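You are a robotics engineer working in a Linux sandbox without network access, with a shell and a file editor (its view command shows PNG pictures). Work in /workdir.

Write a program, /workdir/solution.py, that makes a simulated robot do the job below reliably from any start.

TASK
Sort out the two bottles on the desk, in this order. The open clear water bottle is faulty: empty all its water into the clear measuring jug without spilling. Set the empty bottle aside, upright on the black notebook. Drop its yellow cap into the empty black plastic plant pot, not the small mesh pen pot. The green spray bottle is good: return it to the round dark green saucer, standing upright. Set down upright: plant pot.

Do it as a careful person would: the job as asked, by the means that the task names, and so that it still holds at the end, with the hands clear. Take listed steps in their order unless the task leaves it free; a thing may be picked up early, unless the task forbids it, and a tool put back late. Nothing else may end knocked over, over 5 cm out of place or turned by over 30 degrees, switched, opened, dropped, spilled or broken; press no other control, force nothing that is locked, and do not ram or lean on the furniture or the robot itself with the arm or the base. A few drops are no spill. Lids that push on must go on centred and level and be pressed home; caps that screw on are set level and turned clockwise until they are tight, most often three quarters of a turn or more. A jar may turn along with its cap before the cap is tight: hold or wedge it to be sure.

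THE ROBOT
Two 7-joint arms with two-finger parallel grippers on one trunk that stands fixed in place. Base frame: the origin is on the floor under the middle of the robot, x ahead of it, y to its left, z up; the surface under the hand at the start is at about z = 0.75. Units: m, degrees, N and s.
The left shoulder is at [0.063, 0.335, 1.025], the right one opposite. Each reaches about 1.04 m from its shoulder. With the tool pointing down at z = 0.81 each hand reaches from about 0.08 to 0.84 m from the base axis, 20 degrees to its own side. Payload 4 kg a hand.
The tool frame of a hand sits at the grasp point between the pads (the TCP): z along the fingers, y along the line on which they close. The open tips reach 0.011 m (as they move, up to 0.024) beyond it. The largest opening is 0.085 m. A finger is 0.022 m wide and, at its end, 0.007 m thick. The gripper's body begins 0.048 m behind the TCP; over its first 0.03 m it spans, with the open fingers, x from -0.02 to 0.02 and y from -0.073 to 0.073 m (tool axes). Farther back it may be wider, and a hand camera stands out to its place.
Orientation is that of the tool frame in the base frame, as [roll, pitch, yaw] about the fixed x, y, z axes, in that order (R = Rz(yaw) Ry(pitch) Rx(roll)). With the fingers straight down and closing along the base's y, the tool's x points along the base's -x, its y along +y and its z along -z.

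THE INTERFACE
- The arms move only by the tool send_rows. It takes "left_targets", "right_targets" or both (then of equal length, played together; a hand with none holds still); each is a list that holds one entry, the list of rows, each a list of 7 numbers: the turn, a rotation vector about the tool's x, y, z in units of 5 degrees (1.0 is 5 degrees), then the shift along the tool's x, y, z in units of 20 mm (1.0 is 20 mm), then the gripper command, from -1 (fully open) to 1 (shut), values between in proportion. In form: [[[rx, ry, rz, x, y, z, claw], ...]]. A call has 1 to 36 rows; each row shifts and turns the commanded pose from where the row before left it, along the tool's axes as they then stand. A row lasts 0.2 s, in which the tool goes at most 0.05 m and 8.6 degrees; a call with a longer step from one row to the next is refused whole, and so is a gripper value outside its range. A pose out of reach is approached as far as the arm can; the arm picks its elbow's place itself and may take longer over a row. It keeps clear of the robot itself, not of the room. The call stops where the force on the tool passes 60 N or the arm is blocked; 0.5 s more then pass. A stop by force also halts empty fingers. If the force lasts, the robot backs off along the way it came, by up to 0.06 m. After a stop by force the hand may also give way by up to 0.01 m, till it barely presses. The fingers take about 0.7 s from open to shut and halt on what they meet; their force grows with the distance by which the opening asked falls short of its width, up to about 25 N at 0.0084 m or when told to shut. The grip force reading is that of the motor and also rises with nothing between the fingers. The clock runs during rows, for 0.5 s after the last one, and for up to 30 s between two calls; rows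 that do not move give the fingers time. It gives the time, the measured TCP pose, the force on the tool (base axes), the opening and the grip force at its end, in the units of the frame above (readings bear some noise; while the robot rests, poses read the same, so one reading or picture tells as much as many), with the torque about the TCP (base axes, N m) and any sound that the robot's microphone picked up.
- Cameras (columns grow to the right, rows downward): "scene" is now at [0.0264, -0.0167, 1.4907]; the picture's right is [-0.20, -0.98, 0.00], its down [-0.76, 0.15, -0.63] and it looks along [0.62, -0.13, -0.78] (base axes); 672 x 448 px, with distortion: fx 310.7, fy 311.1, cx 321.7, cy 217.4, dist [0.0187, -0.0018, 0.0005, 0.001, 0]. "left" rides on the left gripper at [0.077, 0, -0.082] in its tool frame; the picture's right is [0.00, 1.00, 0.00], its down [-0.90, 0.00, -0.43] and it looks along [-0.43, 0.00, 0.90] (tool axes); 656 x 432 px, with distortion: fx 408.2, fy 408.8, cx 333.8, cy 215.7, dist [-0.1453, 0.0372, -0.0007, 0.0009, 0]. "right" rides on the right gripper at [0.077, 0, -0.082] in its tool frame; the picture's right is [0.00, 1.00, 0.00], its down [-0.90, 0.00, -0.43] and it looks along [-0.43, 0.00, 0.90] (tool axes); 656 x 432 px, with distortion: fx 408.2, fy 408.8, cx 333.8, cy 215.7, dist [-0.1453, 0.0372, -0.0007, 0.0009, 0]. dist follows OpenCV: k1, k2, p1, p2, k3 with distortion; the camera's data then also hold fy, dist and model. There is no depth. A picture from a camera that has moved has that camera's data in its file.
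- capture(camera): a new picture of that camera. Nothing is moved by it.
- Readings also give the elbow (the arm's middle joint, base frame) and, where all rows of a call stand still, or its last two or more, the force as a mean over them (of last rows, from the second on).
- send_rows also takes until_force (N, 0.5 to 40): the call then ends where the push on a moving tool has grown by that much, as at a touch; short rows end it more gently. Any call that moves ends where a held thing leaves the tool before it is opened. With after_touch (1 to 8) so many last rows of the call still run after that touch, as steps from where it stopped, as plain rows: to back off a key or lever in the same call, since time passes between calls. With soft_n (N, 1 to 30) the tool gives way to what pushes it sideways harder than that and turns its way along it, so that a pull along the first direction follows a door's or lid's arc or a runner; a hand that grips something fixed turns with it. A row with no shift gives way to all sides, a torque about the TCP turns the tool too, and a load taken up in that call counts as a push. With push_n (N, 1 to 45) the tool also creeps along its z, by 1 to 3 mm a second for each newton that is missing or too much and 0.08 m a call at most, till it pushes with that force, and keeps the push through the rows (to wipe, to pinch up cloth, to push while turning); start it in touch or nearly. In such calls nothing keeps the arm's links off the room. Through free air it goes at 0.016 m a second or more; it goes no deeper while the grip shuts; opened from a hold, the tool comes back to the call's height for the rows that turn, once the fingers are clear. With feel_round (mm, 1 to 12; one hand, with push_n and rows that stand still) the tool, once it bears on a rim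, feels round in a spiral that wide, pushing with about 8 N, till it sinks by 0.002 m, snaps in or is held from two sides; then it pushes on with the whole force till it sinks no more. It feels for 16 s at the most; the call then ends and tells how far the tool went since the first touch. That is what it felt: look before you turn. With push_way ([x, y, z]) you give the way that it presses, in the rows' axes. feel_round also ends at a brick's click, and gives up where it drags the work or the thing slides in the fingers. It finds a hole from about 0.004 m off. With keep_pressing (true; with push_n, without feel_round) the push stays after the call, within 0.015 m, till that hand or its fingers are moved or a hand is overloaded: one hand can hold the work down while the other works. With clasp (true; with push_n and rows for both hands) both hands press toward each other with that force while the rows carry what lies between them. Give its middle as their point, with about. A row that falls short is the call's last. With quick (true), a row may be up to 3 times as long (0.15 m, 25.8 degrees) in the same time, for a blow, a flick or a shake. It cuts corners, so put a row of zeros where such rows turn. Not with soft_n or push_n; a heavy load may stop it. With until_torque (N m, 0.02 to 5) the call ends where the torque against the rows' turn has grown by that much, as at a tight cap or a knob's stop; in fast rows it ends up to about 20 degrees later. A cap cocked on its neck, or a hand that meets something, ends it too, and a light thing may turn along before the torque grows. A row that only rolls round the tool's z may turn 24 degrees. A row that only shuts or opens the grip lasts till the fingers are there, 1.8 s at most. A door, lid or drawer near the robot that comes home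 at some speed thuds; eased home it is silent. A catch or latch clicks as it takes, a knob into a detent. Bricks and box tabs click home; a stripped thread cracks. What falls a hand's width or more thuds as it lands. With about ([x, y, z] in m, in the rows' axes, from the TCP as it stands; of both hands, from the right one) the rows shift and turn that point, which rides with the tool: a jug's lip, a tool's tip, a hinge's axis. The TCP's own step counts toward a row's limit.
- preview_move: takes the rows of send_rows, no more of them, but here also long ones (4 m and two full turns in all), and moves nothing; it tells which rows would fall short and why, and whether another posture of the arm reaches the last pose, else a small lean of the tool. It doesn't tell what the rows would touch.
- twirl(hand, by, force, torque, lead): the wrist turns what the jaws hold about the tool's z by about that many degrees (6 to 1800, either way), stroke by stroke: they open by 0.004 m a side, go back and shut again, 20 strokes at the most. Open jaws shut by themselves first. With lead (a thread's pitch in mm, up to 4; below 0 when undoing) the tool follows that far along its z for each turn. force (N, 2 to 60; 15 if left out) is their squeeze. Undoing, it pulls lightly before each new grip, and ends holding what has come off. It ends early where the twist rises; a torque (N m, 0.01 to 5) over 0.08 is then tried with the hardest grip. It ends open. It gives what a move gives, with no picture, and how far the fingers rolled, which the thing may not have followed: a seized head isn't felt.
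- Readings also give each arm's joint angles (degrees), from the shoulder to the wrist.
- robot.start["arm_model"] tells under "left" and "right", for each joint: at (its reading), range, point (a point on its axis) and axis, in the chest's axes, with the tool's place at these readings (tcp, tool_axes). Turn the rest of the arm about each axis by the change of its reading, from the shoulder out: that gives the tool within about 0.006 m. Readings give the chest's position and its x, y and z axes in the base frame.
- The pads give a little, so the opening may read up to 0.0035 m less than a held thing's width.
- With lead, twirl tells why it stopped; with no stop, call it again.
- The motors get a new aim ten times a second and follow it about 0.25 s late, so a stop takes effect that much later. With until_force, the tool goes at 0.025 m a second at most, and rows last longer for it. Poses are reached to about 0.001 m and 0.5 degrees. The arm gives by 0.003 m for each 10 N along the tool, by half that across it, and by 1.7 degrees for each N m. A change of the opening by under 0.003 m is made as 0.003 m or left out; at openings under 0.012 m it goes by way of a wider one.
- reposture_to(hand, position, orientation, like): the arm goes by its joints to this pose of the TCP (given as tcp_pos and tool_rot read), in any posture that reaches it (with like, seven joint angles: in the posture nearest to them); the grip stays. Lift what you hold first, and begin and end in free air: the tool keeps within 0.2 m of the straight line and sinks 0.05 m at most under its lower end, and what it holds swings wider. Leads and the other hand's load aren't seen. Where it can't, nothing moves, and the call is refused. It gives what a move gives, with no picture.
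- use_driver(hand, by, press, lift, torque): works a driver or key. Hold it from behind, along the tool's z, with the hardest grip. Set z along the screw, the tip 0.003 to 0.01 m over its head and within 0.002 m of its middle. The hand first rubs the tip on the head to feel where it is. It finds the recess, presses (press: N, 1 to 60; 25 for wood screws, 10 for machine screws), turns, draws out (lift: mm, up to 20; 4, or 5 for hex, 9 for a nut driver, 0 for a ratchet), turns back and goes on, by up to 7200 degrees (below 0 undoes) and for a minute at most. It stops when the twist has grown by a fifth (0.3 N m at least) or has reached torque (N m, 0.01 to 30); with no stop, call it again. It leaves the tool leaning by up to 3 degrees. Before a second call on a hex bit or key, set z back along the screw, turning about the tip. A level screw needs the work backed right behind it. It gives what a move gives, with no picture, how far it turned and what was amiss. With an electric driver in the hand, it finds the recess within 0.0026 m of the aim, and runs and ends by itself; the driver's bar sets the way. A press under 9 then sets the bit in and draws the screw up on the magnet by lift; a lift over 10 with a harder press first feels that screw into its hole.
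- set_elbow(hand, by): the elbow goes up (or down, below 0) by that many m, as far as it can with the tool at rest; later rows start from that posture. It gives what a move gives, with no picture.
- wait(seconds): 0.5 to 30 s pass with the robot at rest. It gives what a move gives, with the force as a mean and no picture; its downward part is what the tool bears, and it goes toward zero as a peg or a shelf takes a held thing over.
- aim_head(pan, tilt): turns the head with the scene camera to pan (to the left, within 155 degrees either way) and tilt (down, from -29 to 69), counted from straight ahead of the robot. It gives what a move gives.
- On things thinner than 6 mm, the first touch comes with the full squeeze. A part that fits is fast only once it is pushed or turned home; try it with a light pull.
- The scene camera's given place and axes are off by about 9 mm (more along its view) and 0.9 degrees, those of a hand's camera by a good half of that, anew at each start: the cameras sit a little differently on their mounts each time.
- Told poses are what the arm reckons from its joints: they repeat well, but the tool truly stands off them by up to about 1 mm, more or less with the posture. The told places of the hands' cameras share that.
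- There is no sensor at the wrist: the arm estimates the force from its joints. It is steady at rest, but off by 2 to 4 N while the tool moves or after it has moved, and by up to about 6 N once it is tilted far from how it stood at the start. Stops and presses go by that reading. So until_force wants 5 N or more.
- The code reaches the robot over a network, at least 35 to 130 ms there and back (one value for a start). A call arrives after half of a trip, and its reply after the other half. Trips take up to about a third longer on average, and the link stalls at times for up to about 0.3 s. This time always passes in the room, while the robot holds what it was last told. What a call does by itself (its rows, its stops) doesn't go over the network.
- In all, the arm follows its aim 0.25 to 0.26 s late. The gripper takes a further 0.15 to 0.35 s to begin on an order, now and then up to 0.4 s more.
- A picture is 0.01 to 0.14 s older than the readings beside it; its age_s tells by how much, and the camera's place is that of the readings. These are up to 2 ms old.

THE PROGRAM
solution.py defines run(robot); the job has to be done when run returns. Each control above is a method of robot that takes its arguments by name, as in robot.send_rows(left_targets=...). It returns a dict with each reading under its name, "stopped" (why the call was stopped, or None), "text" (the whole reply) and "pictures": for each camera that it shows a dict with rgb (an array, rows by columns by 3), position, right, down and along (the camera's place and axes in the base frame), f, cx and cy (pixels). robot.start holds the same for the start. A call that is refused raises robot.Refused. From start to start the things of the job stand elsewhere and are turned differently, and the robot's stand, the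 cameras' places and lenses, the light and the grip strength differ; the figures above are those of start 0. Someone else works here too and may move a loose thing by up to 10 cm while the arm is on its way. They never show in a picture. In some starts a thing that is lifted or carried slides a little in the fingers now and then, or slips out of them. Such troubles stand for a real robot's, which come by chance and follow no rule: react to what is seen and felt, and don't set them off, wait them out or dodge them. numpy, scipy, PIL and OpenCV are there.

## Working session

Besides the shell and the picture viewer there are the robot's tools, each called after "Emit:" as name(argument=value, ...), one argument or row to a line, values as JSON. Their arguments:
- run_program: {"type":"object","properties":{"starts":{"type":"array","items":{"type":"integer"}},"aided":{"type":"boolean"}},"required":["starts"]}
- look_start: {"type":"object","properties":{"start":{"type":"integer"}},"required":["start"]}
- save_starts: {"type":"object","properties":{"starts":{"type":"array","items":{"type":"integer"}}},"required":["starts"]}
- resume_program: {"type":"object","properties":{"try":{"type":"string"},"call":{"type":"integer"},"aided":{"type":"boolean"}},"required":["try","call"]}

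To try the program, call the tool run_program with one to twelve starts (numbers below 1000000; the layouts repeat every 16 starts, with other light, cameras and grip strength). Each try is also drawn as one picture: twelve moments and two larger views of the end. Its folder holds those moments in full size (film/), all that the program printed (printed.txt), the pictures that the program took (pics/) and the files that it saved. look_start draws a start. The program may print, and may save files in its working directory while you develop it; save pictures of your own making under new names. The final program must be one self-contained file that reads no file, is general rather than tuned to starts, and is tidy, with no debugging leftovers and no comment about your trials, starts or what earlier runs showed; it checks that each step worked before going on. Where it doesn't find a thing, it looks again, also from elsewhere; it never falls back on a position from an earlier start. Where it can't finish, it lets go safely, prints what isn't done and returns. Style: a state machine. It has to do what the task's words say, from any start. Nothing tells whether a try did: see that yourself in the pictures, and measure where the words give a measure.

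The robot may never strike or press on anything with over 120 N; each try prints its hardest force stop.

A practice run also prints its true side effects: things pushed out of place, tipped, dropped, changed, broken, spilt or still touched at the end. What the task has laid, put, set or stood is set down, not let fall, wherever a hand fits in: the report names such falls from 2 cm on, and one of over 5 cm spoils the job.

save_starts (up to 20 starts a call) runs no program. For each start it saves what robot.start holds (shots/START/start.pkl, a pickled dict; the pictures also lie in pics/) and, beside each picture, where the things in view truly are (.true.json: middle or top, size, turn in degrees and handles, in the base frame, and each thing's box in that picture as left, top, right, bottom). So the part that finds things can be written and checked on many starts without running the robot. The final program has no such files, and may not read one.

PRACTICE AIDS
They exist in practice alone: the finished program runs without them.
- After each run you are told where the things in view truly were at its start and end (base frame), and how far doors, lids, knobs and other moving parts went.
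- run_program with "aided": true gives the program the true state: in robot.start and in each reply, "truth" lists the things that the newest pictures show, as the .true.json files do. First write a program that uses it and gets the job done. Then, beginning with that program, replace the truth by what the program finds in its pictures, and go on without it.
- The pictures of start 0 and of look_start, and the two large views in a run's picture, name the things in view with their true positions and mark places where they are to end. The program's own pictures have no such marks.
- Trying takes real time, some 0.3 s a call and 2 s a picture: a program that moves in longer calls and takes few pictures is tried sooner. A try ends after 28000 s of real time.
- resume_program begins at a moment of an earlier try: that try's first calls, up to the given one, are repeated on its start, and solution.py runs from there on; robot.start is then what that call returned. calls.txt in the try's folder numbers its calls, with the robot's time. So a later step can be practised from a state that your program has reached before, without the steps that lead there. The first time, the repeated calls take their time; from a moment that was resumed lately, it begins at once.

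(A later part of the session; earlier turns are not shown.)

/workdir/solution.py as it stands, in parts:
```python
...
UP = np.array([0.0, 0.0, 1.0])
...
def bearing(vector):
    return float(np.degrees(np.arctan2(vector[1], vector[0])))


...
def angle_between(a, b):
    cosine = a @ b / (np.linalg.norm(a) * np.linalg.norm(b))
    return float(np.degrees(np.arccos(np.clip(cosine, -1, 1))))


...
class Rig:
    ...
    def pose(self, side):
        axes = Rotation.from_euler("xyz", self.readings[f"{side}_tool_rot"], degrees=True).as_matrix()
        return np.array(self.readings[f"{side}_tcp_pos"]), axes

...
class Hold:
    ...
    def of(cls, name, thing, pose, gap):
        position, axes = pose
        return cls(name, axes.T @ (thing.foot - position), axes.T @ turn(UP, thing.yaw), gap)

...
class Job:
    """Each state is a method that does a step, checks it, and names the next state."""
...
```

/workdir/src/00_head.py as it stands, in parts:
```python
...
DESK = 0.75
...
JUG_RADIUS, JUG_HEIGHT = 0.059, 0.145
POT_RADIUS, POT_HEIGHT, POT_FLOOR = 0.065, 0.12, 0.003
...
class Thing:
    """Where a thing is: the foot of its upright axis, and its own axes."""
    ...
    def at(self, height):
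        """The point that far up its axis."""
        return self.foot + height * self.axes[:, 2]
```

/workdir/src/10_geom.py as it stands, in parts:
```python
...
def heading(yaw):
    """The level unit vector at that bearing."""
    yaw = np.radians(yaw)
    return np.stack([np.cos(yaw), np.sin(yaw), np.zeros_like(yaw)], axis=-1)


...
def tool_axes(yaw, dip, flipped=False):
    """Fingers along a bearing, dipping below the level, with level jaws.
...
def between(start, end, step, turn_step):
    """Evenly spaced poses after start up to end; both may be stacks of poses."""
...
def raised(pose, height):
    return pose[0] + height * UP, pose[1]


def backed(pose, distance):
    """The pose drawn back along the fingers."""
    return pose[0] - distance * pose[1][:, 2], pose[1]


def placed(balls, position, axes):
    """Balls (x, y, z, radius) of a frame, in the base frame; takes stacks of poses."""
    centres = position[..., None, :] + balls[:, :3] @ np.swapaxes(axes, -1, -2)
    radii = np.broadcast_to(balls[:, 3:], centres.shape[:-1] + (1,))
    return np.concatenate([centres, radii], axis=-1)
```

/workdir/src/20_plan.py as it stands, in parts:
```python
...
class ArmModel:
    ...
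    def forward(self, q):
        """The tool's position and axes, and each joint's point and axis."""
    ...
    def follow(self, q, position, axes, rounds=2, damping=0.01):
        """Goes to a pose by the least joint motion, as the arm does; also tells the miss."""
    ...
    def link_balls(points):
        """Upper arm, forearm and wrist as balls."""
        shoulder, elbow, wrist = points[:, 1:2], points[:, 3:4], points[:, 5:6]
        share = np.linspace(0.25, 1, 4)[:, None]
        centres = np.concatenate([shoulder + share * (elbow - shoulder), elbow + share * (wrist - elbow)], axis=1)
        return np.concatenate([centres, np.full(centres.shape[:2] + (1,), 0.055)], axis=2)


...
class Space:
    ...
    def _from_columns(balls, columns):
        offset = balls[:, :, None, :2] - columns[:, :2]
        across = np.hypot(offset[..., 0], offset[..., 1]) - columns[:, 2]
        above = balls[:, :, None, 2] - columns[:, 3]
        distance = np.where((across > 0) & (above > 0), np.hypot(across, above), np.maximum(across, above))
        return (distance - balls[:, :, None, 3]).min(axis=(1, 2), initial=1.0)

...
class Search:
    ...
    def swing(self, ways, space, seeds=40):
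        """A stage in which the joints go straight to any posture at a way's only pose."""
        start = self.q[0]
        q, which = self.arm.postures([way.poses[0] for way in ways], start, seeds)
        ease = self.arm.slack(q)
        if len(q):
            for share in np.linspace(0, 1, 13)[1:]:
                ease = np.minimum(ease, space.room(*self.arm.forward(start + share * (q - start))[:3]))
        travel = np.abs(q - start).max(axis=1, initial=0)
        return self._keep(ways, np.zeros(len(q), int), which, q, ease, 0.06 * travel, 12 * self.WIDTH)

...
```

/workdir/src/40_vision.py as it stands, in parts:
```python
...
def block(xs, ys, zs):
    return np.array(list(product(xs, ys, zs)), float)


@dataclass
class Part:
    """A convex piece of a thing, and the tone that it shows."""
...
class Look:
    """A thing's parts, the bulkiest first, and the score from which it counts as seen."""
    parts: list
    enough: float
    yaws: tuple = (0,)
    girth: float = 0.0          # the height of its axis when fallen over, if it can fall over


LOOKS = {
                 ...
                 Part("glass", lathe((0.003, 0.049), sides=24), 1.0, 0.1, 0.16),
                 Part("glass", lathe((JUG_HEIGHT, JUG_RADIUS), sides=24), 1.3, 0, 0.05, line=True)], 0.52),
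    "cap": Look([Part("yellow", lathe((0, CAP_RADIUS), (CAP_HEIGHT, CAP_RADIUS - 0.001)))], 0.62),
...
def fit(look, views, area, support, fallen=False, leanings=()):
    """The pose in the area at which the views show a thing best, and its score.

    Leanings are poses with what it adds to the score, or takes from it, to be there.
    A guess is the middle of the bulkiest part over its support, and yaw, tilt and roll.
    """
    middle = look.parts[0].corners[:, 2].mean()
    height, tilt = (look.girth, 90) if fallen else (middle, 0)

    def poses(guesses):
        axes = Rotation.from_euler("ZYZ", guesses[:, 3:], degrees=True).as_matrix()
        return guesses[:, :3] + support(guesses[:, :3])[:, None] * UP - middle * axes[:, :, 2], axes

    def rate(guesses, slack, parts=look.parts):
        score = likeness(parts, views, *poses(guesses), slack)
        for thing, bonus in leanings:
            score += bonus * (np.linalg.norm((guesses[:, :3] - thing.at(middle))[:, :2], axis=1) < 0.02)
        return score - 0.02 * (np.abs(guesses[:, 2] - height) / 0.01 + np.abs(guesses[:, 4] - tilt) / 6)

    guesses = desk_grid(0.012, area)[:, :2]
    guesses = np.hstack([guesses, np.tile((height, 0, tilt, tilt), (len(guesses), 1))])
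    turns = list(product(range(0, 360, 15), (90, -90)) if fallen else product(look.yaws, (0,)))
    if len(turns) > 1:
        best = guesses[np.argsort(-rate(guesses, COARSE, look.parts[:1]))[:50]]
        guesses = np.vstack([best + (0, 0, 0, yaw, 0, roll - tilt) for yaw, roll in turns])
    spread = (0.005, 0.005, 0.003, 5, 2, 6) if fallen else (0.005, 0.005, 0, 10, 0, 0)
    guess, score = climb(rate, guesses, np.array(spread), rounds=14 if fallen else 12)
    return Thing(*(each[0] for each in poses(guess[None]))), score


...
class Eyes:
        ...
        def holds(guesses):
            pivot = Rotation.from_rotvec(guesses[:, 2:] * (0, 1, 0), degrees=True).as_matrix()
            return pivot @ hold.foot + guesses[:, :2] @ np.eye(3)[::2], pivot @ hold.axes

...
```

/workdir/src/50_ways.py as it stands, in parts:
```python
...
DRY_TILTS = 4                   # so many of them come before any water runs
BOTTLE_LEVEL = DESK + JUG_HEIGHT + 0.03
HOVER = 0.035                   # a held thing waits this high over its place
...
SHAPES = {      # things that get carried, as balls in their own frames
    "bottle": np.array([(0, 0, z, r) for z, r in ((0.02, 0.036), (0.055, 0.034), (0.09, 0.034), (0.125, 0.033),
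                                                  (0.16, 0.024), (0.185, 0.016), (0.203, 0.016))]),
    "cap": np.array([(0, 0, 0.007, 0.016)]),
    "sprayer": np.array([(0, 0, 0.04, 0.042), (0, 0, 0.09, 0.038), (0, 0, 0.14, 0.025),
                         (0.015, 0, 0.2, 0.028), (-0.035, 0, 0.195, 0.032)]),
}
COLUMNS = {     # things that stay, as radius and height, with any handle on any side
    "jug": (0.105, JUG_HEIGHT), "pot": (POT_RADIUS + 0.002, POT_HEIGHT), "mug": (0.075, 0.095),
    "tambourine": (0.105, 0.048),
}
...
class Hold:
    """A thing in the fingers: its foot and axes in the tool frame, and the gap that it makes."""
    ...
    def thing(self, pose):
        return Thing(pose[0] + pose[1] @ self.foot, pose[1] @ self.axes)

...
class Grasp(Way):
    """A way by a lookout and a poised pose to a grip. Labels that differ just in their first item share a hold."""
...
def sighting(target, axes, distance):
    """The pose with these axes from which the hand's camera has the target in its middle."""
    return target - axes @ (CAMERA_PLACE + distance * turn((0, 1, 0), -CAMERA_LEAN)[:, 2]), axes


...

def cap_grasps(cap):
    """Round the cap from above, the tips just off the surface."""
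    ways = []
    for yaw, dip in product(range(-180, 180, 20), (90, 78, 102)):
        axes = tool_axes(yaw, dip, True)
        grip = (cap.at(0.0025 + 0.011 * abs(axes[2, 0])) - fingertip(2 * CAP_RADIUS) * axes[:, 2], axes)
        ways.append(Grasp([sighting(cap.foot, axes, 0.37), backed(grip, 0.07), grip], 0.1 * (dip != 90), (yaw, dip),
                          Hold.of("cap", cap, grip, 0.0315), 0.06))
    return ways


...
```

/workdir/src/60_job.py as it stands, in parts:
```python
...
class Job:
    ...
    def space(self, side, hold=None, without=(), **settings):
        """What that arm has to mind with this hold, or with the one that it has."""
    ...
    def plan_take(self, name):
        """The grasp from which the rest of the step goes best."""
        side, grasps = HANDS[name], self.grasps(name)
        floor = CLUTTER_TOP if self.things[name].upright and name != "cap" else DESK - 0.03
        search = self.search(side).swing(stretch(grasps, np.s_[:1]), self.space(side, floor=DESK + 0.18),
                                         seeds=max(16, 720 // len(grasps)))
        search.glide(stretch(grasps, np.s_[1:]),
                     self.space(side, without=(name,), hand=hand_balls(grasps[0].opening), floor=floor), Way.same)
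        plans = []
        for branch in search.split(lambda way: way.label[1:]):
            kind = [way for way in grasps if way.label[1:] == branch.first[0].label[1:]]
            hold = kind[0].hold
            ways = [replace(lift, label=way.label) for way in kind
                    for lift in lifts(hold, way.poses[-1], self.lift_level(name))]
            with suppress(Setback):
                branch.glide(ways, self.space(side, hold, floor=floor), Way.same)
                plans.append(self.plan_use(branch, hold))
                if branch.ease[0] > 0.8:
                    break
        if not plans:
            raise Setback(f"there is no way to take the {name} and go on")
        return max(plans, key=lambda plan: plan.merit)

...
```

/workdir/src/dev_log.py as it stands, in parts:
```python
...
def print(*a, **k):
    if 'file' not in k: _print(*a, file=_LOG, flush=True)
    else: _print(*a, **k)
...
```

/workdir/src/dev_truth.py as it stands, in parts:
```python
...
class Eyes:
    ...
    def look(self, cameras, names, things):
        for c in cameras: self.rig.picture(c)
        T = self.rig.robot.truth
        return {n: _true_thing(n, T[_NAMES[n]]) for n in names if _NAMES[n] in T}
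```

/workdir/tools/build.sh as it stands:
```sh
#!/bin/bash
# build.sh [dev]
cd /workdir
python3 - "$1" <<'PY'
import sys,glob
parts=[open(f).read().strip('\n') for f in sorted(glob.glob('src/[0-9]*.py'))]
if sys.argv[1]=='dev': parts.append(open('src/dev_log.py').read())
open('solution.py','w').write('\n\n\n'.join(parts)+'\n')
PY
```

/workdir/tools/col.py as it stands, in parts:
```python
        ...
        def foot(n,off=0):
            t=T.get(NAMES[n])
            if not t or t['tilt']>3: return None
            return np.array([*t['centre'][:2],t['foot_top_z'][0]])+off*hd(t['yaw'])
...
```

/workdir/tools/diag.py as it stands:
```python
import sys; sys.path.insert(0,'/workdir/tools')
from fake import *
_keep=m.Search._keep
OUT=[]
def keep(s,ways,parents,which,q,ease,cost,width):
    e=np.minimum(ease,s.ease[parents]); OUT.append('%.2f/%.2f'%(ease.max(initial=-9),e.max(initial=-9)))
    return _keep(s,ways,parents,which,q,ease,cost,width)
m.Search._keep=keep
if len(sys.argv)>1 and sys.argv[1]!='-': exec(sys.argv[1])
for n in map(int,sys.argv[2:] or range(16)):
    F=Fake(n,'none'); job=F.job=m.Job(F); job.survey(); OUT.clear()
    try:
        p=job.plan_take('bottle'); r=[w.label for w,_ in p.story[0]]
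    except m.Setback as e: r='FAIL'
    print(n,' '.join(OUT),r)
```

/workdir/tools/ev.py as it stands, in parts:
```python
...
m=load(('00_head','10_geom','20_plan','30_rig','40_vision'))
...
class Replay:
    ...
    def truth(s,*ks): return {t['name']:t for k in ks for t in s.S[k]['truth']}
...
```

```bash
cd /workdir && python3 - <<'E'
import re
p='src/40_vision.py'; s=open(p).read()
s=s.replace('''    girth: float = 0.0          # the height of its axis when fallen over, if it can fall over
''','''    girth: float = 0.0          # the height of its axis when fallen over, if it can fall over
    bulk: int = 1               # so many of its parts look much the same at any yaw
''')
s=s.replace('''1.3, 0, 0.05, line=True)], 0.52),''','''1.3, 0, 0.05, line=True),
                 Part("glass", np.vstack([block((0.089, 0.097), (-0.008, 0.008), (0.035,)),
                                          block((0.094, 0.102), (-0.008, 0.008), (0.118,))]), 0.7, 0.3, 0.14),
                 Part("glass", block((0.06, 0.096), (-0.008, 0.008), (0.124, 0.133)), 0.4, 0.3, 0.14)],
                0.5, range(0, 360, 12), bulk=3),''')
s=s.replace('look.parts[:1]))[:50]]','look.parts[:look.bulk]))[:50]]')
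open(p,'w').write(s)
p='src/50_ways.py'; s=open(p).read()
old=s[s.index('COLUMNS = {'):s.index('@dataclass\nclass Hold')]
new='''COLUMNS = {     # things that stay, as cylinders along their own x: place, radius, height
    "jug": [(0, JUG_RADIUS + 0.003, JUG_HEIGHT), (-0.056, 0.016, JUG_HEIGHT), (0.083, 0.022, 0.135)],
    "pot": [(0, POT_RADIUS + 0.002, POT_HEIGHT)],
    "mug": [(0, 0.075, 0.095)],
    "tambourine": [(0, 0.105, 0.048)],
}


def columns_of(name, thing):
    """A thing as upright cylinders: x, y, radius, top."""
    if name in SHAPES:
        return [(x, y, radius, z + radius) for x, y, z, radius in placed(SHAPES[name], thing.foot, thing.axes)]
    return [(*(thing.foot + place * thing.axes[:, 0])[:2], radius, thing.foot[2] + height)
            for place, radius, height in COLUMNS.get(name, ())]


'''
s=s.replace(old,new).replace('BOTTLE_LEVEL = DESK + JUG_HEIGHT + 0.03','BOTTLE_LEVEL = DESK + JUG_HEIGHT + 0.04')
open(p,'w').write(s)
E
cat >> tools/diag.py <<'E'
    if r=='FAIL': continue
    # replay the best story and name the tightest limit of each stage
    arm=job.rig.arms['left']; story=p.story[0]; hold=story[0][0].hold; q=story[0][1][None]; res=[]
    for i,(way,_) in enumerate(story[1:]):
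        sp=job.space('left',without=('bottle',)) if i==0 else job.space('left',hold)
        best=(9,'')
        for end in way.poses:
            for pos,ax in m.between(tuple(x for x in arm.forward(q)[:2]),(end[0][None],end[1][None]),.04,10):
                q2,_=arm.follow(q,pos,ax); jump=np.abs(q2-q).max(); q=q2; at,fr,pts,_=arm.forward(q)
                hand=m.placed(sp.hand,at,fr); near=np.concatenate([hand,m.placed(sp.load,at,fr)],axis=1); links=arm.link_balls(pts); coarse=np.concatenate([links,near[:,::3]],axis=1)
                sl=(np.minimum(q-arm.low,arm.high-q)/arm.COMFORT)[0]
                gaps=np.linalg.norm(coarse[:,:,None,:3]-sp.others[:,:3],axis=3)
                c=dict(col=sp._from_columns(near,sp.columns)[0]/.025,floor=((hand[...,2]-hand[...,3]).min()-sp.floor+.0125)/.025,other=((gaps-coarse[:,:,None,3]-sp.others[:,3]).min()-.02)/.06,
                   linkcol=sp._from_columns(links,sp.columns)[0]/.06,trunk=sp._from_columns(coarse,sp.TRUNK)[0]/.06,linkfloor=(links[...,2].min()-.055-m.CLUTTER_TOP)/.06,jump=3-jump/.25,bound=(sp.BOUNDS[1]-coarse[...,:2]).min()/.06)
                c['j%d'%sl.argmin()]=sl.min()
                k=min(c,key=c.get); best=min(best,(c[k],k))
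        res.append('%s %.2f'%(best[1],best[0]))
    print('      ',res)
E
python3 tools/diag.py - ; python3 tools/ev.py | grep -o 'jug [^|]*'
```

```text
0 3.82/1.00 1.00/1.00 1.00/1.00 0.95/0.95 1.00/0.95 1.00/0.95 [(-30,), (-30,), (-30,), (-135, 0), -150, -150]
       ['floor 1.11', 'linkcol 2.05', 'col 0.95', 'floor 1.63', 'col 1.39']
1 3.78/1.00 1.00/1.00 1.00/1.00 0.79/0.79 1.00/0.79 1.00/0.79 [(-50,), (-50,), (-50,), (-150, 0), -120, -120]
       ['floor 1.11', 'linkcol 1.63', 'col 0.82', 'col 0.99', 'col 1.02']
2 3.19/1.00 1.00/1.00 1.00/1.00 0.94/0.94 1.00/0.94 1.00/0.94 [(-40,), (-40,), (-40,), (-60, 180), -135, -135]
       ['floor 1.11', 'linkcol 2.34', 'col 0.94', 'jump 0.41', 'linkcol 1.32']
3 2.24/1.00 1.00/0.83 1.00/0.83 0.51/0.51 1.00/0.51 1.00/0.51 [(-10,), (-10,), (-10,), (-105, 0), -75, -75]
       ['col 0.63', 'col 1.01', 'col 0.86', 'linkcol 0.93', 'linkcol 1.23']
4 3.83/1.00 0.52/0.31 1.00/0.31 0.96/0.31 1.00/0.31 1.00/0.31 [(20,), (20,), (20,), (-105, 180), -60, -60]
       ['trunk 0.52', 'other 1.37', 'col 0.86', 'col 0.35', 'col 0.56']
5 3.83/1.00 1.00/1.00 1.00/1.00 0.94/0.94 1.00/0.94 1.00/0.91 [(-40,), (-40,), (-40,), (-60, 180), -150, -150]
       ['floor 1.11', 'linkcol 2.00', 'trunk 0.87', 'jump 0.38', 'floor 2.29']
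6 3.13/1.00 1.00/1.00 1.00/1.00 0.91/0.91 1.00/0.91 1.00/0.91 [(-50,), (-50,), (-50,), (-75, 0), -90, -90]
       ['floor 1.11', 'linkcol 2.28', 'col 0.90', 'linkcol 1.02', 'linkcol 1.19']
7 2.04/1.00 0.26/0.06 1.00/0.06 0.29/0.06 1.00/0.06 1.00/0.06 [(30,), (30,), (30,), (-30, 180), -30, -30]
       ['other 0.26', 'j5 1.12', 'j5 0.22', 'col 0.73', 'col 0.64']
8 3.67/1.00 1.00/1.00 1.00/1.00 0.94/0.94 1.00/0.94 1.00/0.94 [(-60,), (-60,), (-60,), (-105, 0), -135, -135]
       ['linkcol 1.02', 'linkcol 1.46', 'col 0.94', 'col 1.03', 'col 1.08']
9 3.15/1.00 1.00/1.00 1.00/1.00 0.96/0.96 1.00/0.96 1.00/0.96 [(-50,), (-50,), (-50,), (-90, 0), -120, -120]
       ['floor 1.11', 'other 1.87', 'col 0.96', 'linkcol 1.22', 'linkcol 1.54']
10 3.39/1.00 0.59/0.58 1.00/0.58 0.76/0.58 1.00/0.57 1.00/0.57 [(-70,), (-70,), (-70,), (-135, 0), -135, -135]
       ['col 0.57', 'linkcol 1.24', 'j3 0.71', 'linkcol 1.00', 'linkcol 1.23']
11 3.22/1.00 1.00/1.00 1.00/1.00 0.94/0.94 1.00/0.94 1.00/0.94 [(-30,), (-30,), (-30,), (-60, 0), -75, -75]
       ['floor 1.11', 'linkcol 1.75', 'col 0.92', 'linkcol 0.97', 'linkcol 1.28']
12 3.23/1.00 1.00/1.00 1.00/1.00 0.96/0.96 1.00/0.96 1.00/0.96 [(-40,), (-40,), (-40,), (-90, 0), -120, -120]
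       ['floor 1.11', 'linkcol 1.90', 'col 0.96', 'linkcol 0.97', 'linkcol 1.22']
13 2.07/1.00 0.54/0.54 1.00/0.54 0.72/0.54 1.00/0.54 1.00/0.54 [(-80,), (-80,), (-80,), (-195, 180), -150, -150]
       ['col 0.54', 'col 1.38', 'col 0.65', 'col 0.99', 'linkcol 2.24']
14 3.10/1.00 1.00/1.00 1.00/1.00 0.93/0.93 1.00/0.93 1.00/0.93 [(-60,), (-60,), (-60,), (-90, 0), -75, -75]
       ['floor 1.11', 'linkcol 2.01', 'col 0.93', 'linkcol 1.26', 'linkcol 1.41']
15 2.90/1.00 1.00/1.00 1.00/1.00 0.96/0.96 1.00/0.96 1.00/0.96 [(20,), (20,), (20,), (-75, 0), -120, -120]
       ['floor 1.11', 'trunk 1.86', 'col 0.96', 'linkcol 1.00', 'linkcol 1.28']
jug +0,+0 0.69 
jug +0,-3 0.66 
jug +1,+0 0.74 
jug +2,+1 0.67 
jug -1,+11 0.54 
jug +4,+1 0.69 
```

```bash
cd /workdir && cat > /tmp/g.py <<'E'
def mk(back,up,dips=(25,),step=10):
  def bottle_grasps(bottle):
    ways = []
    for yaw,dip in m.product(range(-110, 61, step),dips):
        h={25:0.085,32:0.1,15:0.085,38:.11}[dip]; o={25:0.006,32:0.01,15:0.003,38:.012}[dip]
        grip = (bottle.at(h) - o * m.heading(yaw), m.tool_axes(yaw, dip, True))
        poses = [m.sighting(bottle.at(0.11), m.tool_axes(yaw, 32, True), 0.34), m.raised(m.backed(grip, back), up), grip]
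        ways.append(m.Grasp(poses, 0.0, (yaw,dip), m.Hold.of("bottle", m.Thing(bottle.foot), grip, 0.0615)))
    return ways
  return bottle_grasps
E
for a in "0.065,0.05,(25,),5" "0.04,0.1,(25,),5" "0.04,0.1,(32,),5" "0.04,0.1,(38,),5"; do echo $a; python3 tools/diag.py "exec(open('/tmp/g.py').read()); m.bottle_grasps=mk($a)" 3 4 7 10 13; done
```

```text
0.065,0.05,(25,),5
3 2.24/1.00 1.00/0.91 1.00/0.91 0.51/0.51 1.00/0.51 1.00/0.51 [(-10, 25), (-10, 25), (-10, 25), (-105, 0), -75, -75]
       ['col 0.63', 'col 1.01', 'col 0.86', 'linkcol 0.93', 'linkcol 1.23']
4 3.82/1.00 0.47/0.47 1.00/0.47 0.85/0.47 1.00/0.47 1.00/0.47 [(-65, 25), (-65, 25), (-65, 25), (-150, 0), -135, -135]
       ['col 0.47', 'col 0.68', 'linkcol 0.44', 'floor 1.63', 'floor 2.29']
7 2.01/1.00 -0.62/-0.62 FAIL
10 3.44/1.00 1.00/1.00 1.00/1.00 0.63/0.63 1.00/0.63 1.00/0.63 [(-65, 25), (-65, 25), (-65, 25), (-135, 0), -135, -135]
       ['linkcol 1.04', 'linkcol 1.46', 'j6 0.65', 'linkcol 1.00', 'linkcol 1.23']
13 2.02/1.00 0.76/0.76 1.00/0.76 0.72/0.68 1.00/0.68 1.00/0.68 [(-75, 25), (-75, 25), (-75, 25), (-195, 0), -165, -165]
       ['col 0.76', 'col 1.44', 'j5 0.72', 'j5 0.99', 'j5 1.11']
0.04,0.1,(25,),5
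3 2.24/1.00 1.00/0.95 1.00/0.95 0.76/0.51 1.00/0.51 1.00/0.51 [(-15, 25), (-15, 25), (-15, 25), (-75, 0), -45, -45]
       ['col 0.54', 'col 0.87', 'trunk 0.51', 'linkcol 0.77', 'linkcol 0.87']
4 3.82/1.00 0.69/0.69 1.00/0.56 0.96/0.56 1.00/0.56 1.00/0.56 [(-30, 25), (-30, 25), (-30, 25), (-120, 180), -75, -75]
       ['trunk 0.62', 'trunk 1.44', 'col 0.86', 'linkcol 0.64', 'linkcol 0.94']
7 2.01/1.00 -0.39/-0.39 FAIL
10 3.44/1.00 1.00/1.00 1.00/1.00 0.63/0.63 1.00/0.63 1.00/0.63 [(-65, 25), (-65, 25), (-65, 25), (-135, 0), -135, -135]
       ['linkcol 1.04', 'linkcol 1.46', 'j6 0.69', 'linkcol 1.00', 'linkcol 1.23']
13 2.02/1.00 1.00/1.00 1.00/1.00 0.70/0.70 1.00/0.70 1.00/0.70 [(-80, 25), (-80, 25), (-80, 25), (-195, 0), -165, -165]
       ['col 0.99', 'col 1.38', 'col 0.95', 'floor 1.63', 'j5 2.13']
0.04,0.1,(32,),5
3 2.24/1.00 1.00/1.00 1.00/1.00 0.89/0.89 1.00/0.89 1.00/0.89 [(-5, 32), (-5, 32), (-5, 32), (-105, 0), -105, -105]
       ['col 1.02', 'col 1.49', 'col 0.88', 'j4 0.89', 'j4 0.92']
4 3.82/1.00 0.64/0.56 1.00/0.56 0.89/0.56 1.00/0.56 1.00/0.56 [(-30, 32), (-30, 32), (-30, 32), (-105, 180), -60, -60]
       ['trunk 0.64', 'trunk 1.60', 'linkcol 0.79', 'col 0.96', 'col 1.51']
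7 2.01/1.00 -0.05/-0.05 FAIL
10 3.44/1.00 1.00/1.00 1.00/1.00 0.76/0.76 1.00/0.76 1.00/0.76 [(-110, 32), (-110, 32), (-110, 32), (-30, 180), -30, -30]
       ['col 0.81', 'linkcol 1.68', 'trunk 0.73', 'col 1.18', 'col 1.56']
13 2.02/1.00 1.00/1.00 1.00/1.00 0.76/0.76 1.00/0.76 1.00/0.76 [(-85, 32), (-85, 32), (-85, 32), (-195, 180), -150, -150]
       ['col 1.09', 'j0 1.63', 'col 0.81', 'col 0.99', 'jump 2.75']
0.04,0.1,(38,),5
3 2.24/1.00 1.00/1.00 1.00/1.00 0.91/0.91 1.00/0.91 1.00/0.91 [(-10, 38), (-10, 38), (-10, 38), (-90, 0), -60, -60]
       ['col 0.92', 'col 1.76', 'col 0.89', 'jump 2.42', 'jump 2.60']
4 3.82/1.00 0.68/0.56 1.00/0.56 0.91/0.56 1.00/0.56 1.00/0.56 [(-65, 38), (-65, 38), (-65, 38), (-120, 180), -105, -105]
       ['col 0.56', 'j6 1.03', 'jump 0.35', 'j6 0.52', 'j6 0.66']
7 2.01/1.00 0.30/0.30 1.00/0.30 0.91/0.30 1.00/0.30 1.00/0.30 [(-70, 38), (-70, 38), (-70, 38), (-180, 180), -135, -135]
       ['col 0.30', 'j0 1.04', 'linkcol 0.56', 'col 0.96', 'jump 2.75']
10 3.44/1.00 1.00/1.00 1.00/1.00 0.91/0.91 1.00/0.91 1.00/0.91 [(-100, 38), (-100, 38), (-100, 38), (-30, 180), -30, -30]
       ['col 1.50', 'col 2.08', 'col 0.89', 'col 1.81', 'col 1.75']
13 2.02/1.00 1.00/1.00 1.00/1.00 0.93/0.93 1.00/0.93 1.00/0.93 [(-85, 38), (-85, 38), (-85, 38), (-195, 180), -135, -135]
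       ['j0 1.26', 'j0 1.48', 'col 0.91', 'col 0.98', 'jump 2.77']
```

```bash
cd /workdir && python3 - <<'E'
p='src/50_ways.py'; s=open(p).read()
old=s[s.index('    ways = []\n    for yaw in range(-110, 61, 10):'):s.index('def cap_grasps')]
new='''    ways = []
    for yaw, (dip, height, short) in product(range(-115, 41, 5), ((25, 0.085, 0.006), (32, 0.092, 0.009))):
        grip = (bottle.at(height) - short * heading(yaw), tool_axes(yaw, dip, True))
        poses = [sighting(bottle.at(0.11), tool_axes(yaw, 38, True), 0.34), raised(backed(grip, 0.05), 0.085), grip]
        ways.append(Grasp(poses, 0.02 * (dip - 25), (yaw, dip), Hold.of("bottle", Thing(bottle.foot), grip, 0.0615)))
    return ways


'''
s=s.replace(old,new); open(p,'w').write(s)
p='src/20_plan.py'; s=open(p).read()
s=s.replace("0.06 * travel, 12 * self.WIDTH)","0.06 * travel, len(q))"); open(p,'w').write(s)
p='src/60_job.py'; s=open(p).read()
s=s.replace('''self.space(side, floor=DESK + 0.18),
                                         seeds=max(16, 720 // len(grasps)))''','''self.space(side, floor=DESK + 0.18), seeds=36)'''); open(p,'w').write(s)
E
time python3 tools/diag.py - | grep -v '^ '
```

```text
0 3.83/1.00 1.00/1.00 1.00/1.00 0.95/0.95 1.00/0.86 1.00/0.86 1.00/1.00 0.93/0.93 0.96/0.93 1.00/0.93 [(-110, 25), (-110, 25), (-110, 25), (-150, 180), -135, -135]
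1 3.74/1.00 1.00/1.00 1.00/1.00 0.79/0.79 1.00/0.79 1.00/0.79 1.00/1.00 0.76/0.76 0.96/0.76 1.00/0.76 [(-55, 25), (-55, 25), (-55, 25), (-150, 0), -120, -120]
2 3.24/1.00 1.00/1.00 1.00/1.00 0.94/0.94 1.00/0.90 1.00/0.90 [(-35, 25), (-35, 25), (-35, 25), (-60, 180), -105, -105]
3 2.19/1.00 1.00/1.00 1.00/1.00 0.76/0.58 1.00/0.58 1.00/0.58 1.00/1.00 0.86/0.86 1.00/0.86 1.00/0.86 [(-10, 32), (-10, 32), (-10, 32), (-105, 0), -105, -105]
4 3.83/1.00 1.00/1.00 1.00/1.00 0.96/0.96 1.00/0.96 1.00/0.96 [(-35, 32), (-35, 32), (-35, 32), (-75, 0), -90, -90]
5 3.82/1.00 1.00/1.00 1.00/1.00 0.94/0.94 1.00/0.94 1.00/0.94 [(-50, 25), (-50, 25), (-50, 25), (-60, 180), -150, -150]
6 3.23/1.00 1.00/1.00 1.00/1.00 0.91/0.91 1.00/0.91 1.00/0.91 [(-65, 25), (-65, 25), (-65, 25), (-135, 0), -135, -135]
7 2.16/1.00 0.88/0.70 1.00/0.70 0.95/0.52 1.00/0.52 1.00/0.52 1.00/0.28 0.71/0.27 1.00/0.27 1.00/0.27 [(-25, 32), (-25, 32), (-25, 32), (-75, 0), -45, -45]
8 3.63/1.00 1.00/1.00 1.00/1.00 0.94/0.94 1.00/0.94 1.00/0.94 [(-60, 25), (-60, 25), (-60, 25), (-105, 0), -135, -135]
9 3.08/1.00 1.00/1.00 1.00/1.00 0.96/0.96 1.00/0.96 1.00/0.96 [(-60, 25), (-60, 25), (-60, 25), (-90, 0), -120, -120]
10 3.43/1.00 1.00/1.00 1.00/1.00 0.78/0.78 1.00/0.78 1.00/0.78 1.00/1.00 0.76/0.76 1.00/0.76 1.00/0.76 [(-30, 25), (-30, 25), (-30, 25), (-60, 0), -45, -45]
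11 3.26/1.00 1.00/1.00 1.00/1.00 0.94/0.94 1.00/0.94 1.00/0.94 [(-35, 25), (-35, 25), (-35, 25), (-135, 180), -75, -75]
12 3.20/1.00 1.00/1.00 1.00/1.00 0.96/0.96 1.00/0.96 1.00/0.96 [(-45, 25), (-45, 25), (-45, 25), (-90, 0), -120, -120]
13 2.17/1.00 1.00/1.00 1.00/0.96 0.96/0.88 1.00/0.88 1.00/0.88 [(-70, 25), (-70, 25), (-70, 25), (-60, 180), -75, -75]
14 3.01/1.00 1.00/1.00 1.00/1.00 0.93/0.93 1.00/0.93 1.00/0.93 [(-50, 25), (-50, 25), (-50, 25), (-90, 0), -75, -75]
15 2.74/1.00 1.00/1.00 1.00/1.00 0.96/0.96 1.00/0.96 1.00/0.96 [(5, 25), (5, 25), (5, 25), (-75, 0), -120, -120]
real	1m48.350s
user	1m39.960s
sys	0m7.228s
```

```bash
cd /workdir && rm src/dev_truth.py && cat > src/dev_log.py <<'E'
# ---- development hooks
import pickle as _pickle, time as _time
_LOG = open('log.txt', 'w')
_SHOTS = []
_NAMES = dict(bottle='water bottle', jug='water jug', notebook='song notebook', pot='plastic plant pot', sprayer='plant mister', saucer='plant saucer', cap='lid', mug='mug', tambourine='tambourine')
_STATE = ['start']; _JOB = [None]; _SCORES = []
_print = print
def _log(*a): _print(*a, file=_LOG, flush=True)
def print(*a):
    _log('!!', *a); _print(*a)
class _Spy:
    def __init__(self, robot):
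        self._r = robot; self.start = robot.start; self.Refused = robot.Refused; self.last = robot.start; self.n = 0; self.truth = {t['name']: t for t in robot.start.get('truth', [])}
    def __getattr__(self, name):
        def call(**a):
            self.n += 1
            try:
                r = getattr(self._r, name)(**a)
            except self._r.Refused as e:
                _log('#', self.n, name, 'REFUSED', e); raise
            for t in (r.get('truth', []) or []) if name == 'capture' else []:
                o = self.truth.get(t['name'])
                if o and 'key' not in t['name'] and 'trigger' not in t['name'] and (np.abs(np.subtract(o['centre'], t['centre'])).max() > 0.0025 or o.get('tilt') != t.get('tilt')):
                    rel = ''
                    for h, hold in _JOB[0].holds.items():
                        if hold and _NAMES[hold.name] == t['name']:
                            p, R = _JOB[0].rig.pose(h); rel = 'inhand %s tilt %.0f' % ((1000 * (R.T @ (t['centre'] - p) - hold.foot - t['size'][2] / 2 * hold.axes[:, 2])).round(0), angle_between(R @ hold.axes[:, 2], UP))
                    _log('  CHANGE', t['name'], o['centre'], '->', t['centre'], 'tilt', t.get('tilt'), 'yaw', t.get('yaw'), rel)
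                self.truth[t['name']] = t
            if name == 'capture':
                c = a['camera']
                _SHOTS.append(dict(n=self.n, camera=c, truth=r.get('truth'), state=_STATE[0], holds={k: v and (v.name, v.foot, v.axes, v.gap) for k, v in _JOB[0].holds.items()},
                                   things={k: (v.foot, v.axes) for k, v in _JOB[0].things.items()},
                                   pic={k: v for k, v in r['pictures'][c].items() if k != 'rgb'},
                                   readings={k: v for k, v in self.last.items() if k not in ('pictures', 'truth', 'text')}))
                _pickle.dump(dict(start={k: v for k, v in self.start.items() if k != 'pictures'}, shots=_SHOTS), open('shots.pkl', 'wb'))
                _log('#', self.n, 'capture', c, 'shot', len(_SHOTS) - 1)
            elif 't' in r:
                self.last = r
                h = a.get('hand') or ('left' if 'left_targets' in a else 'right')
                known = ('left_', 'right_', 'chest', 'head pan', 'truth', 'pictures', 'text', 'stopped')
                extra = {k: v for k, v in r.items() if k != 't' and not k.startswith(known) and 'allow a turn' not in k}
                _log('#', self.n, name, h, len(a[h + '_targets'][0]) if name == 'send_rows' else '', 't', r['t'], r[h + '_tcp_pos'], np.round(r[h + '_joint angles']).astype(int),
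                      'gap', r[h + '_finger_gap'], r[h + '_gripper_force'], 'F', r[h + '_ft_force'], (r['stopped'] or '')[:150], extra or '')
            return r
        return call
_climb = climb
def climb(*a, **k):
    r = _climb(*a, **k); _SCORES.append(r); return r
def _hook(obj, name, after):
    f = getattr(obj, name)
    def g(*a, **k):
        _SCORES.clear(); r = f(*a, **k); after(r, *a); return r
    setattr(obj, name, g)
def run(robot):
    np.set_printoptions(precision=3, suppress=True, linewidth=200)
    spy = _Spy(robot); job = _JOB[0] = Job(spy); t0 = _time.time()
    for name in [n for n in dir(Job) if n.startswith(('survey', 'take_', 'pour', 'stand_', 'drop_', 'recover', 'give_up', 'shift_'))]:
        def wrap(f, name=name):
            def g(*a, **k):
                _STATE[0] = name; _log('== state', name, round(_time.time() - t0)); return f(*a, **k)
            return g
        setattr(job, name, wrap(getattr(job, name)))
    def found(f, name, views, *a):
        t, e = spy.truth.get(_NAMES[name]), ''
        if f is not None:
            e = '%s yaw %d%s' % (f.foot, bearing(f.axes[:, 0]), '' if f.upright else ' FALLEN %d' % bearing(f.axes[:, 2]))
            if t:
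                c = f.at(t['size'][2] / 2) - {'jug': -0.0165, 'sprayer': 0.0095, 'mug': -0.019}.get(name, 0) * (heading(t['yaw']) if f.upright else f.axes[:, 0])
                e += ' err %s' % (1000 * (c - t['centre'])).round(0)
                if name in ('jug', 'sprayer'): e += ' dyaw %d' % ((bearing(f.axes[:, 0]) - t['yaw'] + 180) % 360 - 180)
        _log('  find', name, len(views), '/'.join('%.2f' % s for _, s in _SCORES), e or 'NONE')
    _hook(job.eyes, 'find', found)
    _hook(job.eyes, 'as_held', lambda r, hold, *a: _log('  as_held', hold.name, _SCORES, 'CHANGED' if r is not hold else ''))
    _hook(job.eyes, 'cap_in_pot', lambda r, *a: _log('  cap_in_pot', r, _SCORES))
    _hook(job, 'plan_take', lambda p, *a: _log('  plan', [w.label for w, _ in p.story[0]], 'ease %.2f' % p.ease[0]))
    _hook(job, 'plan_stand', lambda p, *a: _log('  plan_stand', [w.label for w, _ in p.story[0]], 'ease %.2f' % p.ease[0]))
    job.run()
    _log('real', round(_time.time() - t0), 'errors', job.eyes.scene_error, job.eyes.hand_errors)
E
tools/build.sh dev && python3 -c "
import ast;ast.parse(open('/workdir/solution.py').read())"
```

```text
(no output)
```

Emit:
run_program(
  starts=[7,5,6],
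  aided=true,
)

```text
start 7: the program ran to its end; ended at 114 s after 49 calls; force stops 0; side effects: none; picture: runs/007_start7/film.png
truly, at the start (base frame, m): water bottle middle [0.45, -0.033, 0.856], turned 114.0 degrees; water jug middle [0.503, 0.143, 0.822], turned -127.0 degrees; song notebook middle [0.732, 0.291, 0.756], turned -95.0 degrees; lid middle [0.57, 0.42, 0.756], turned -90.0 degrees; plastic plant pot middle [0.445, 0.331, 0.81], turned 93.0 degrees; plant mister middle [0.792, -0.315, 0.862], turned -24.0 degrees; plant saucer middle [0.478, -0.375, 0.76], turned -136.0 degrees
truly, at the end (base frame, m): water bottle middle [0.45, -0.033, 0.856], turned 114.0 degrees; water jug middle [0.503, 0.143, 0.822], turned -127.0 degrees; song notebook middle [0.732, 0.291, 0.756], turned -95.0 degrees; lid middle [0.57, 0.42, 0.756], turned -90.0 degrees; plastic plant pot middle [0.445, 0.331, 0.81], turned 93.0 degrees; plant mister middle [0.792, -0.315, 0.862], turned -24.0 degrees; plant saucer middle [0.478, -0.375, 0.76], turned -136.0 degrees; plant mister trigger middle [0.764, -0.302, 0.93], turned to -0.0 degrees (shut 0.0, open 20.0)
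truly, parts that move: plant mister trigger turns from 0 (shut) to 20 (open) degrees: -0 at the start, -0 to -0 on the way, -0 at the end; right arrow key slides from 0 (shut) to 2 (open) mm: -0 at the start, -0 to -0 on the way, -0 at the end; down arrow key slides from 0 (shut) to 2 (open) mm: -0 at the start, -0 to -0 on the way, -0 at the end; left arrow key slides from 0 (shut) to 2 (open) mm: -0 at the start, -0 to -0 on the way, -0 at the end; home key slides from 0 (shut) to 2 (open) mm: -0 at the start, -0 to -0 on the way, -0 at the end; menu key slides from 0 (shut) to 2 (open) mm: -0 at the start, -0 to -0 on the way, -0 at the end; end key slides from 0 (shut) to 2 (open) mm: -0 at the start, -0 to -0 on the way, -0 at the end; up arrow key slides from 0 (shut) to 2 (open) mm: -0 at the start, -0 to -0 on the way, -0 at the end
take_bottle: the bottle is no longer seen
take_bottle: there is no clear way for the arm
take_bottle: there is no clear way for the arm
take_bottle: there is no clear way for the arm
take_bottle: there is no clear way for the arm
take_bottle: there is no clear way for the arm
Not done: empty the water bottle into the jug.
Not done: stand the water bottle on the notebook.
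Not done: drop the cap into the plant pot.
Not done: stand the spray bottle on the saucer.

start 5: the program ran to its end; ended at 592 s after 233 calls; force stops 0; side effects: none; picture: runs/007_start5/film.png
truly, at the start (base frame, m): water bottle middle [0.569, -0.227, 0.856], turned 141.0 degrees; water jug middle [0.493, 0.09, 0.822], turned -60.0 degrees; song notebook middle [0.714, 0.303, 0.756], turned -5.0 degrees; lid middle [0.57, 0.47, 0.756], turned -90.0 degrees; plastic plant pot middle [0.469, 0.356, 0.81], turned 108.0 degrees; plant mister middle [0.664, -0.346, 0.862], turned 35.0 degrees; plant saucer middle [0.499, -0.57, 0.76], turned 110.0 degrees; plant mister trigger middle [0.639, -0.364, 0.93], turned to -0.0 degrees (shut 0.0, open 20.0)
truly, at the end (base frame, m): water bottle middle [0.571, -0.224, 0.856], turned -135.0 degrees; water jug middle [0.493, 0.09, 0.822], turned -60.0 degrees; song notebook middle [0.714, 0.303, 0.756], turned -5.0 degrees; lid middle [0.57, 0.47, 0.756], turned -90.0 degrees; plastic plant pot middle [0.469, 0.356, 0.81], turned 108.0 degrees; plant mister middle [0.664, -0.346, 0.862], turned 35.0 degrees; plant saucer middle [0.499, -0.57, 0.76], turned 110.0 degrees; plant mister trigger middle [0.639, -0.364, 0.93], turned to -0.0 degrees (shut 0.0, open 20.0); computer mouse middle [0.75, 0.5, 0.769], turned -82.0 degrees
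truly, parts that move: plant mister trigger turns from 0 (shut) to 20 (open) degrees: -0 at the start, -0 to -0 on the way, -0 at the end; a four piano key turns from 0 (shut) to 2 (open) degrees: -0 at the start, -0 to -0 on the way, -0 at the end; b four piano key turns from 0 (shut) to 2 (open) degrees: -0 at the start, -0 to -0 on the way, -0 at the end; g four piano key turns from 0 (shut) to 2 (open) degrees: -0 at the start, -0 to -0 on the way, -0 at the end; c five piano key turns from 0 (shut) to 2 (open) degrees: -0 at the start, -0 to -0 on the way, -0 at the end; g six piano key turns from 0 (shut) to 2 (open) degrees: -0 at the start, -0 to -0 on the way, -0 at the end; f six piano key turns from 0 (shut) to 2 (open) degrees: -0 at the start, -0 to -0 on the way, -0 at the end; a six piano key turns from 0 (shut) to 2 (open) degrees: -0 at the start, -0 to -0 on the way, -0 at the end
pour: the jug is no longer seen
survey: reposture_to was refused: it found no way there; nothing moved
pour: the jug is no longer seen
survey: the jug is not to be found
survey: the jug is not to be found
pour: the jug is no longer seen
survey: the jug is not to be found
survey: the jug is not to be found
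survey: the jug is not to be found
Not done: empty the water bottle into the jug.
Not done: stand the water bottle on the notebook.
Not done: drop the cap into the plant pot.
Not done: stand the spray bottle on the saucer.

start 6: the program ran to its end; ended at 243 s after 97 calls; force stops 0; side effects: spilled 64 ml or g; something was spilt; picture: runs/007_start6/film.png
truly, at the start (base frame, m): water bottle middle [0.598, -0.265, 0.856], turned 83.0 degrees; water jug middle [0.555, 0.136, 0.822], turned 109.0 degrees; song notebook middle [0.86, 0.28, 0.756], turned -10.0 degrees; lid middle [0.67, 0.47, 0.756], turned -90.0 degrees; plastic plant pot middle [0.54, 0.393, 0.81], turned -111.0 degrees; plant mister middle [0.752, -0.295, 0.862], turned 0.0 degrees; plant saucer middle [0.622, -0.476, 0.76], turned 106.0 degrees
truly, at the end (base frame, m): water bottle middle [0.867, 0.287, 0.869], turned 148.0 degrees; water jug middle [0.555, 0.136, 0.822], turned 109.0 degrees; song notebook middle [0.86, 0.28, 0.756], turned -10.0 degrees; lid middle [0.54, 0.393, 0.76], turned -131.0 degrees; plastic plant pot middle [0.54, 0.393, 0.81], turned -111.0 degrees; plant mister middle [0.617, -0.473, 0.867], turned -30.0 degrees; plant saucer middle [0.622, -0.476, 0.76], turned 106.0 degrees; plant mister trigger middle [0.591, -0.457, 0.935], turned to -0.0 degrees (shut 0.0, open 20.0)
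truly, parts that move: plant mister trigger turns from 0 (shut) to 20 (open) degrees: -0 at the start, -0 to -0 on the way, -0 at the end; a three piano key turns from 0 (shut) to 2 (open) degrees: -0 at the start, -0 to -0 on the way, -0 at the end; g three piano key turns from 0 (shut) to 2 (open) degrees: -0 at the start, -0 to -0 on the way, -0 at the end; b three piano key turns from 0 (shut) to 2 (open) degrees: -0 at the start, -0 to -0 on the way, -0 at the end; f three piano key turns from 0 (shut) to 2 (open) degrees: -0 at the start, -0 to -0 on the way, -0 at the end; c four piano key turns from 0 (shut) to 2 (open) degrees: -0 at the start, -0 to -0 on the way, -0 at the end; e three piano key turns from 0 (shut) to 2 (open) degrees: -0 at the start, -0 to -0 on the way, -0 at the end; d four piano key turns from 0 (shut) to 2 (open) degrees: -0 at the start, -0 to -0 on the way, -0 at the end
```

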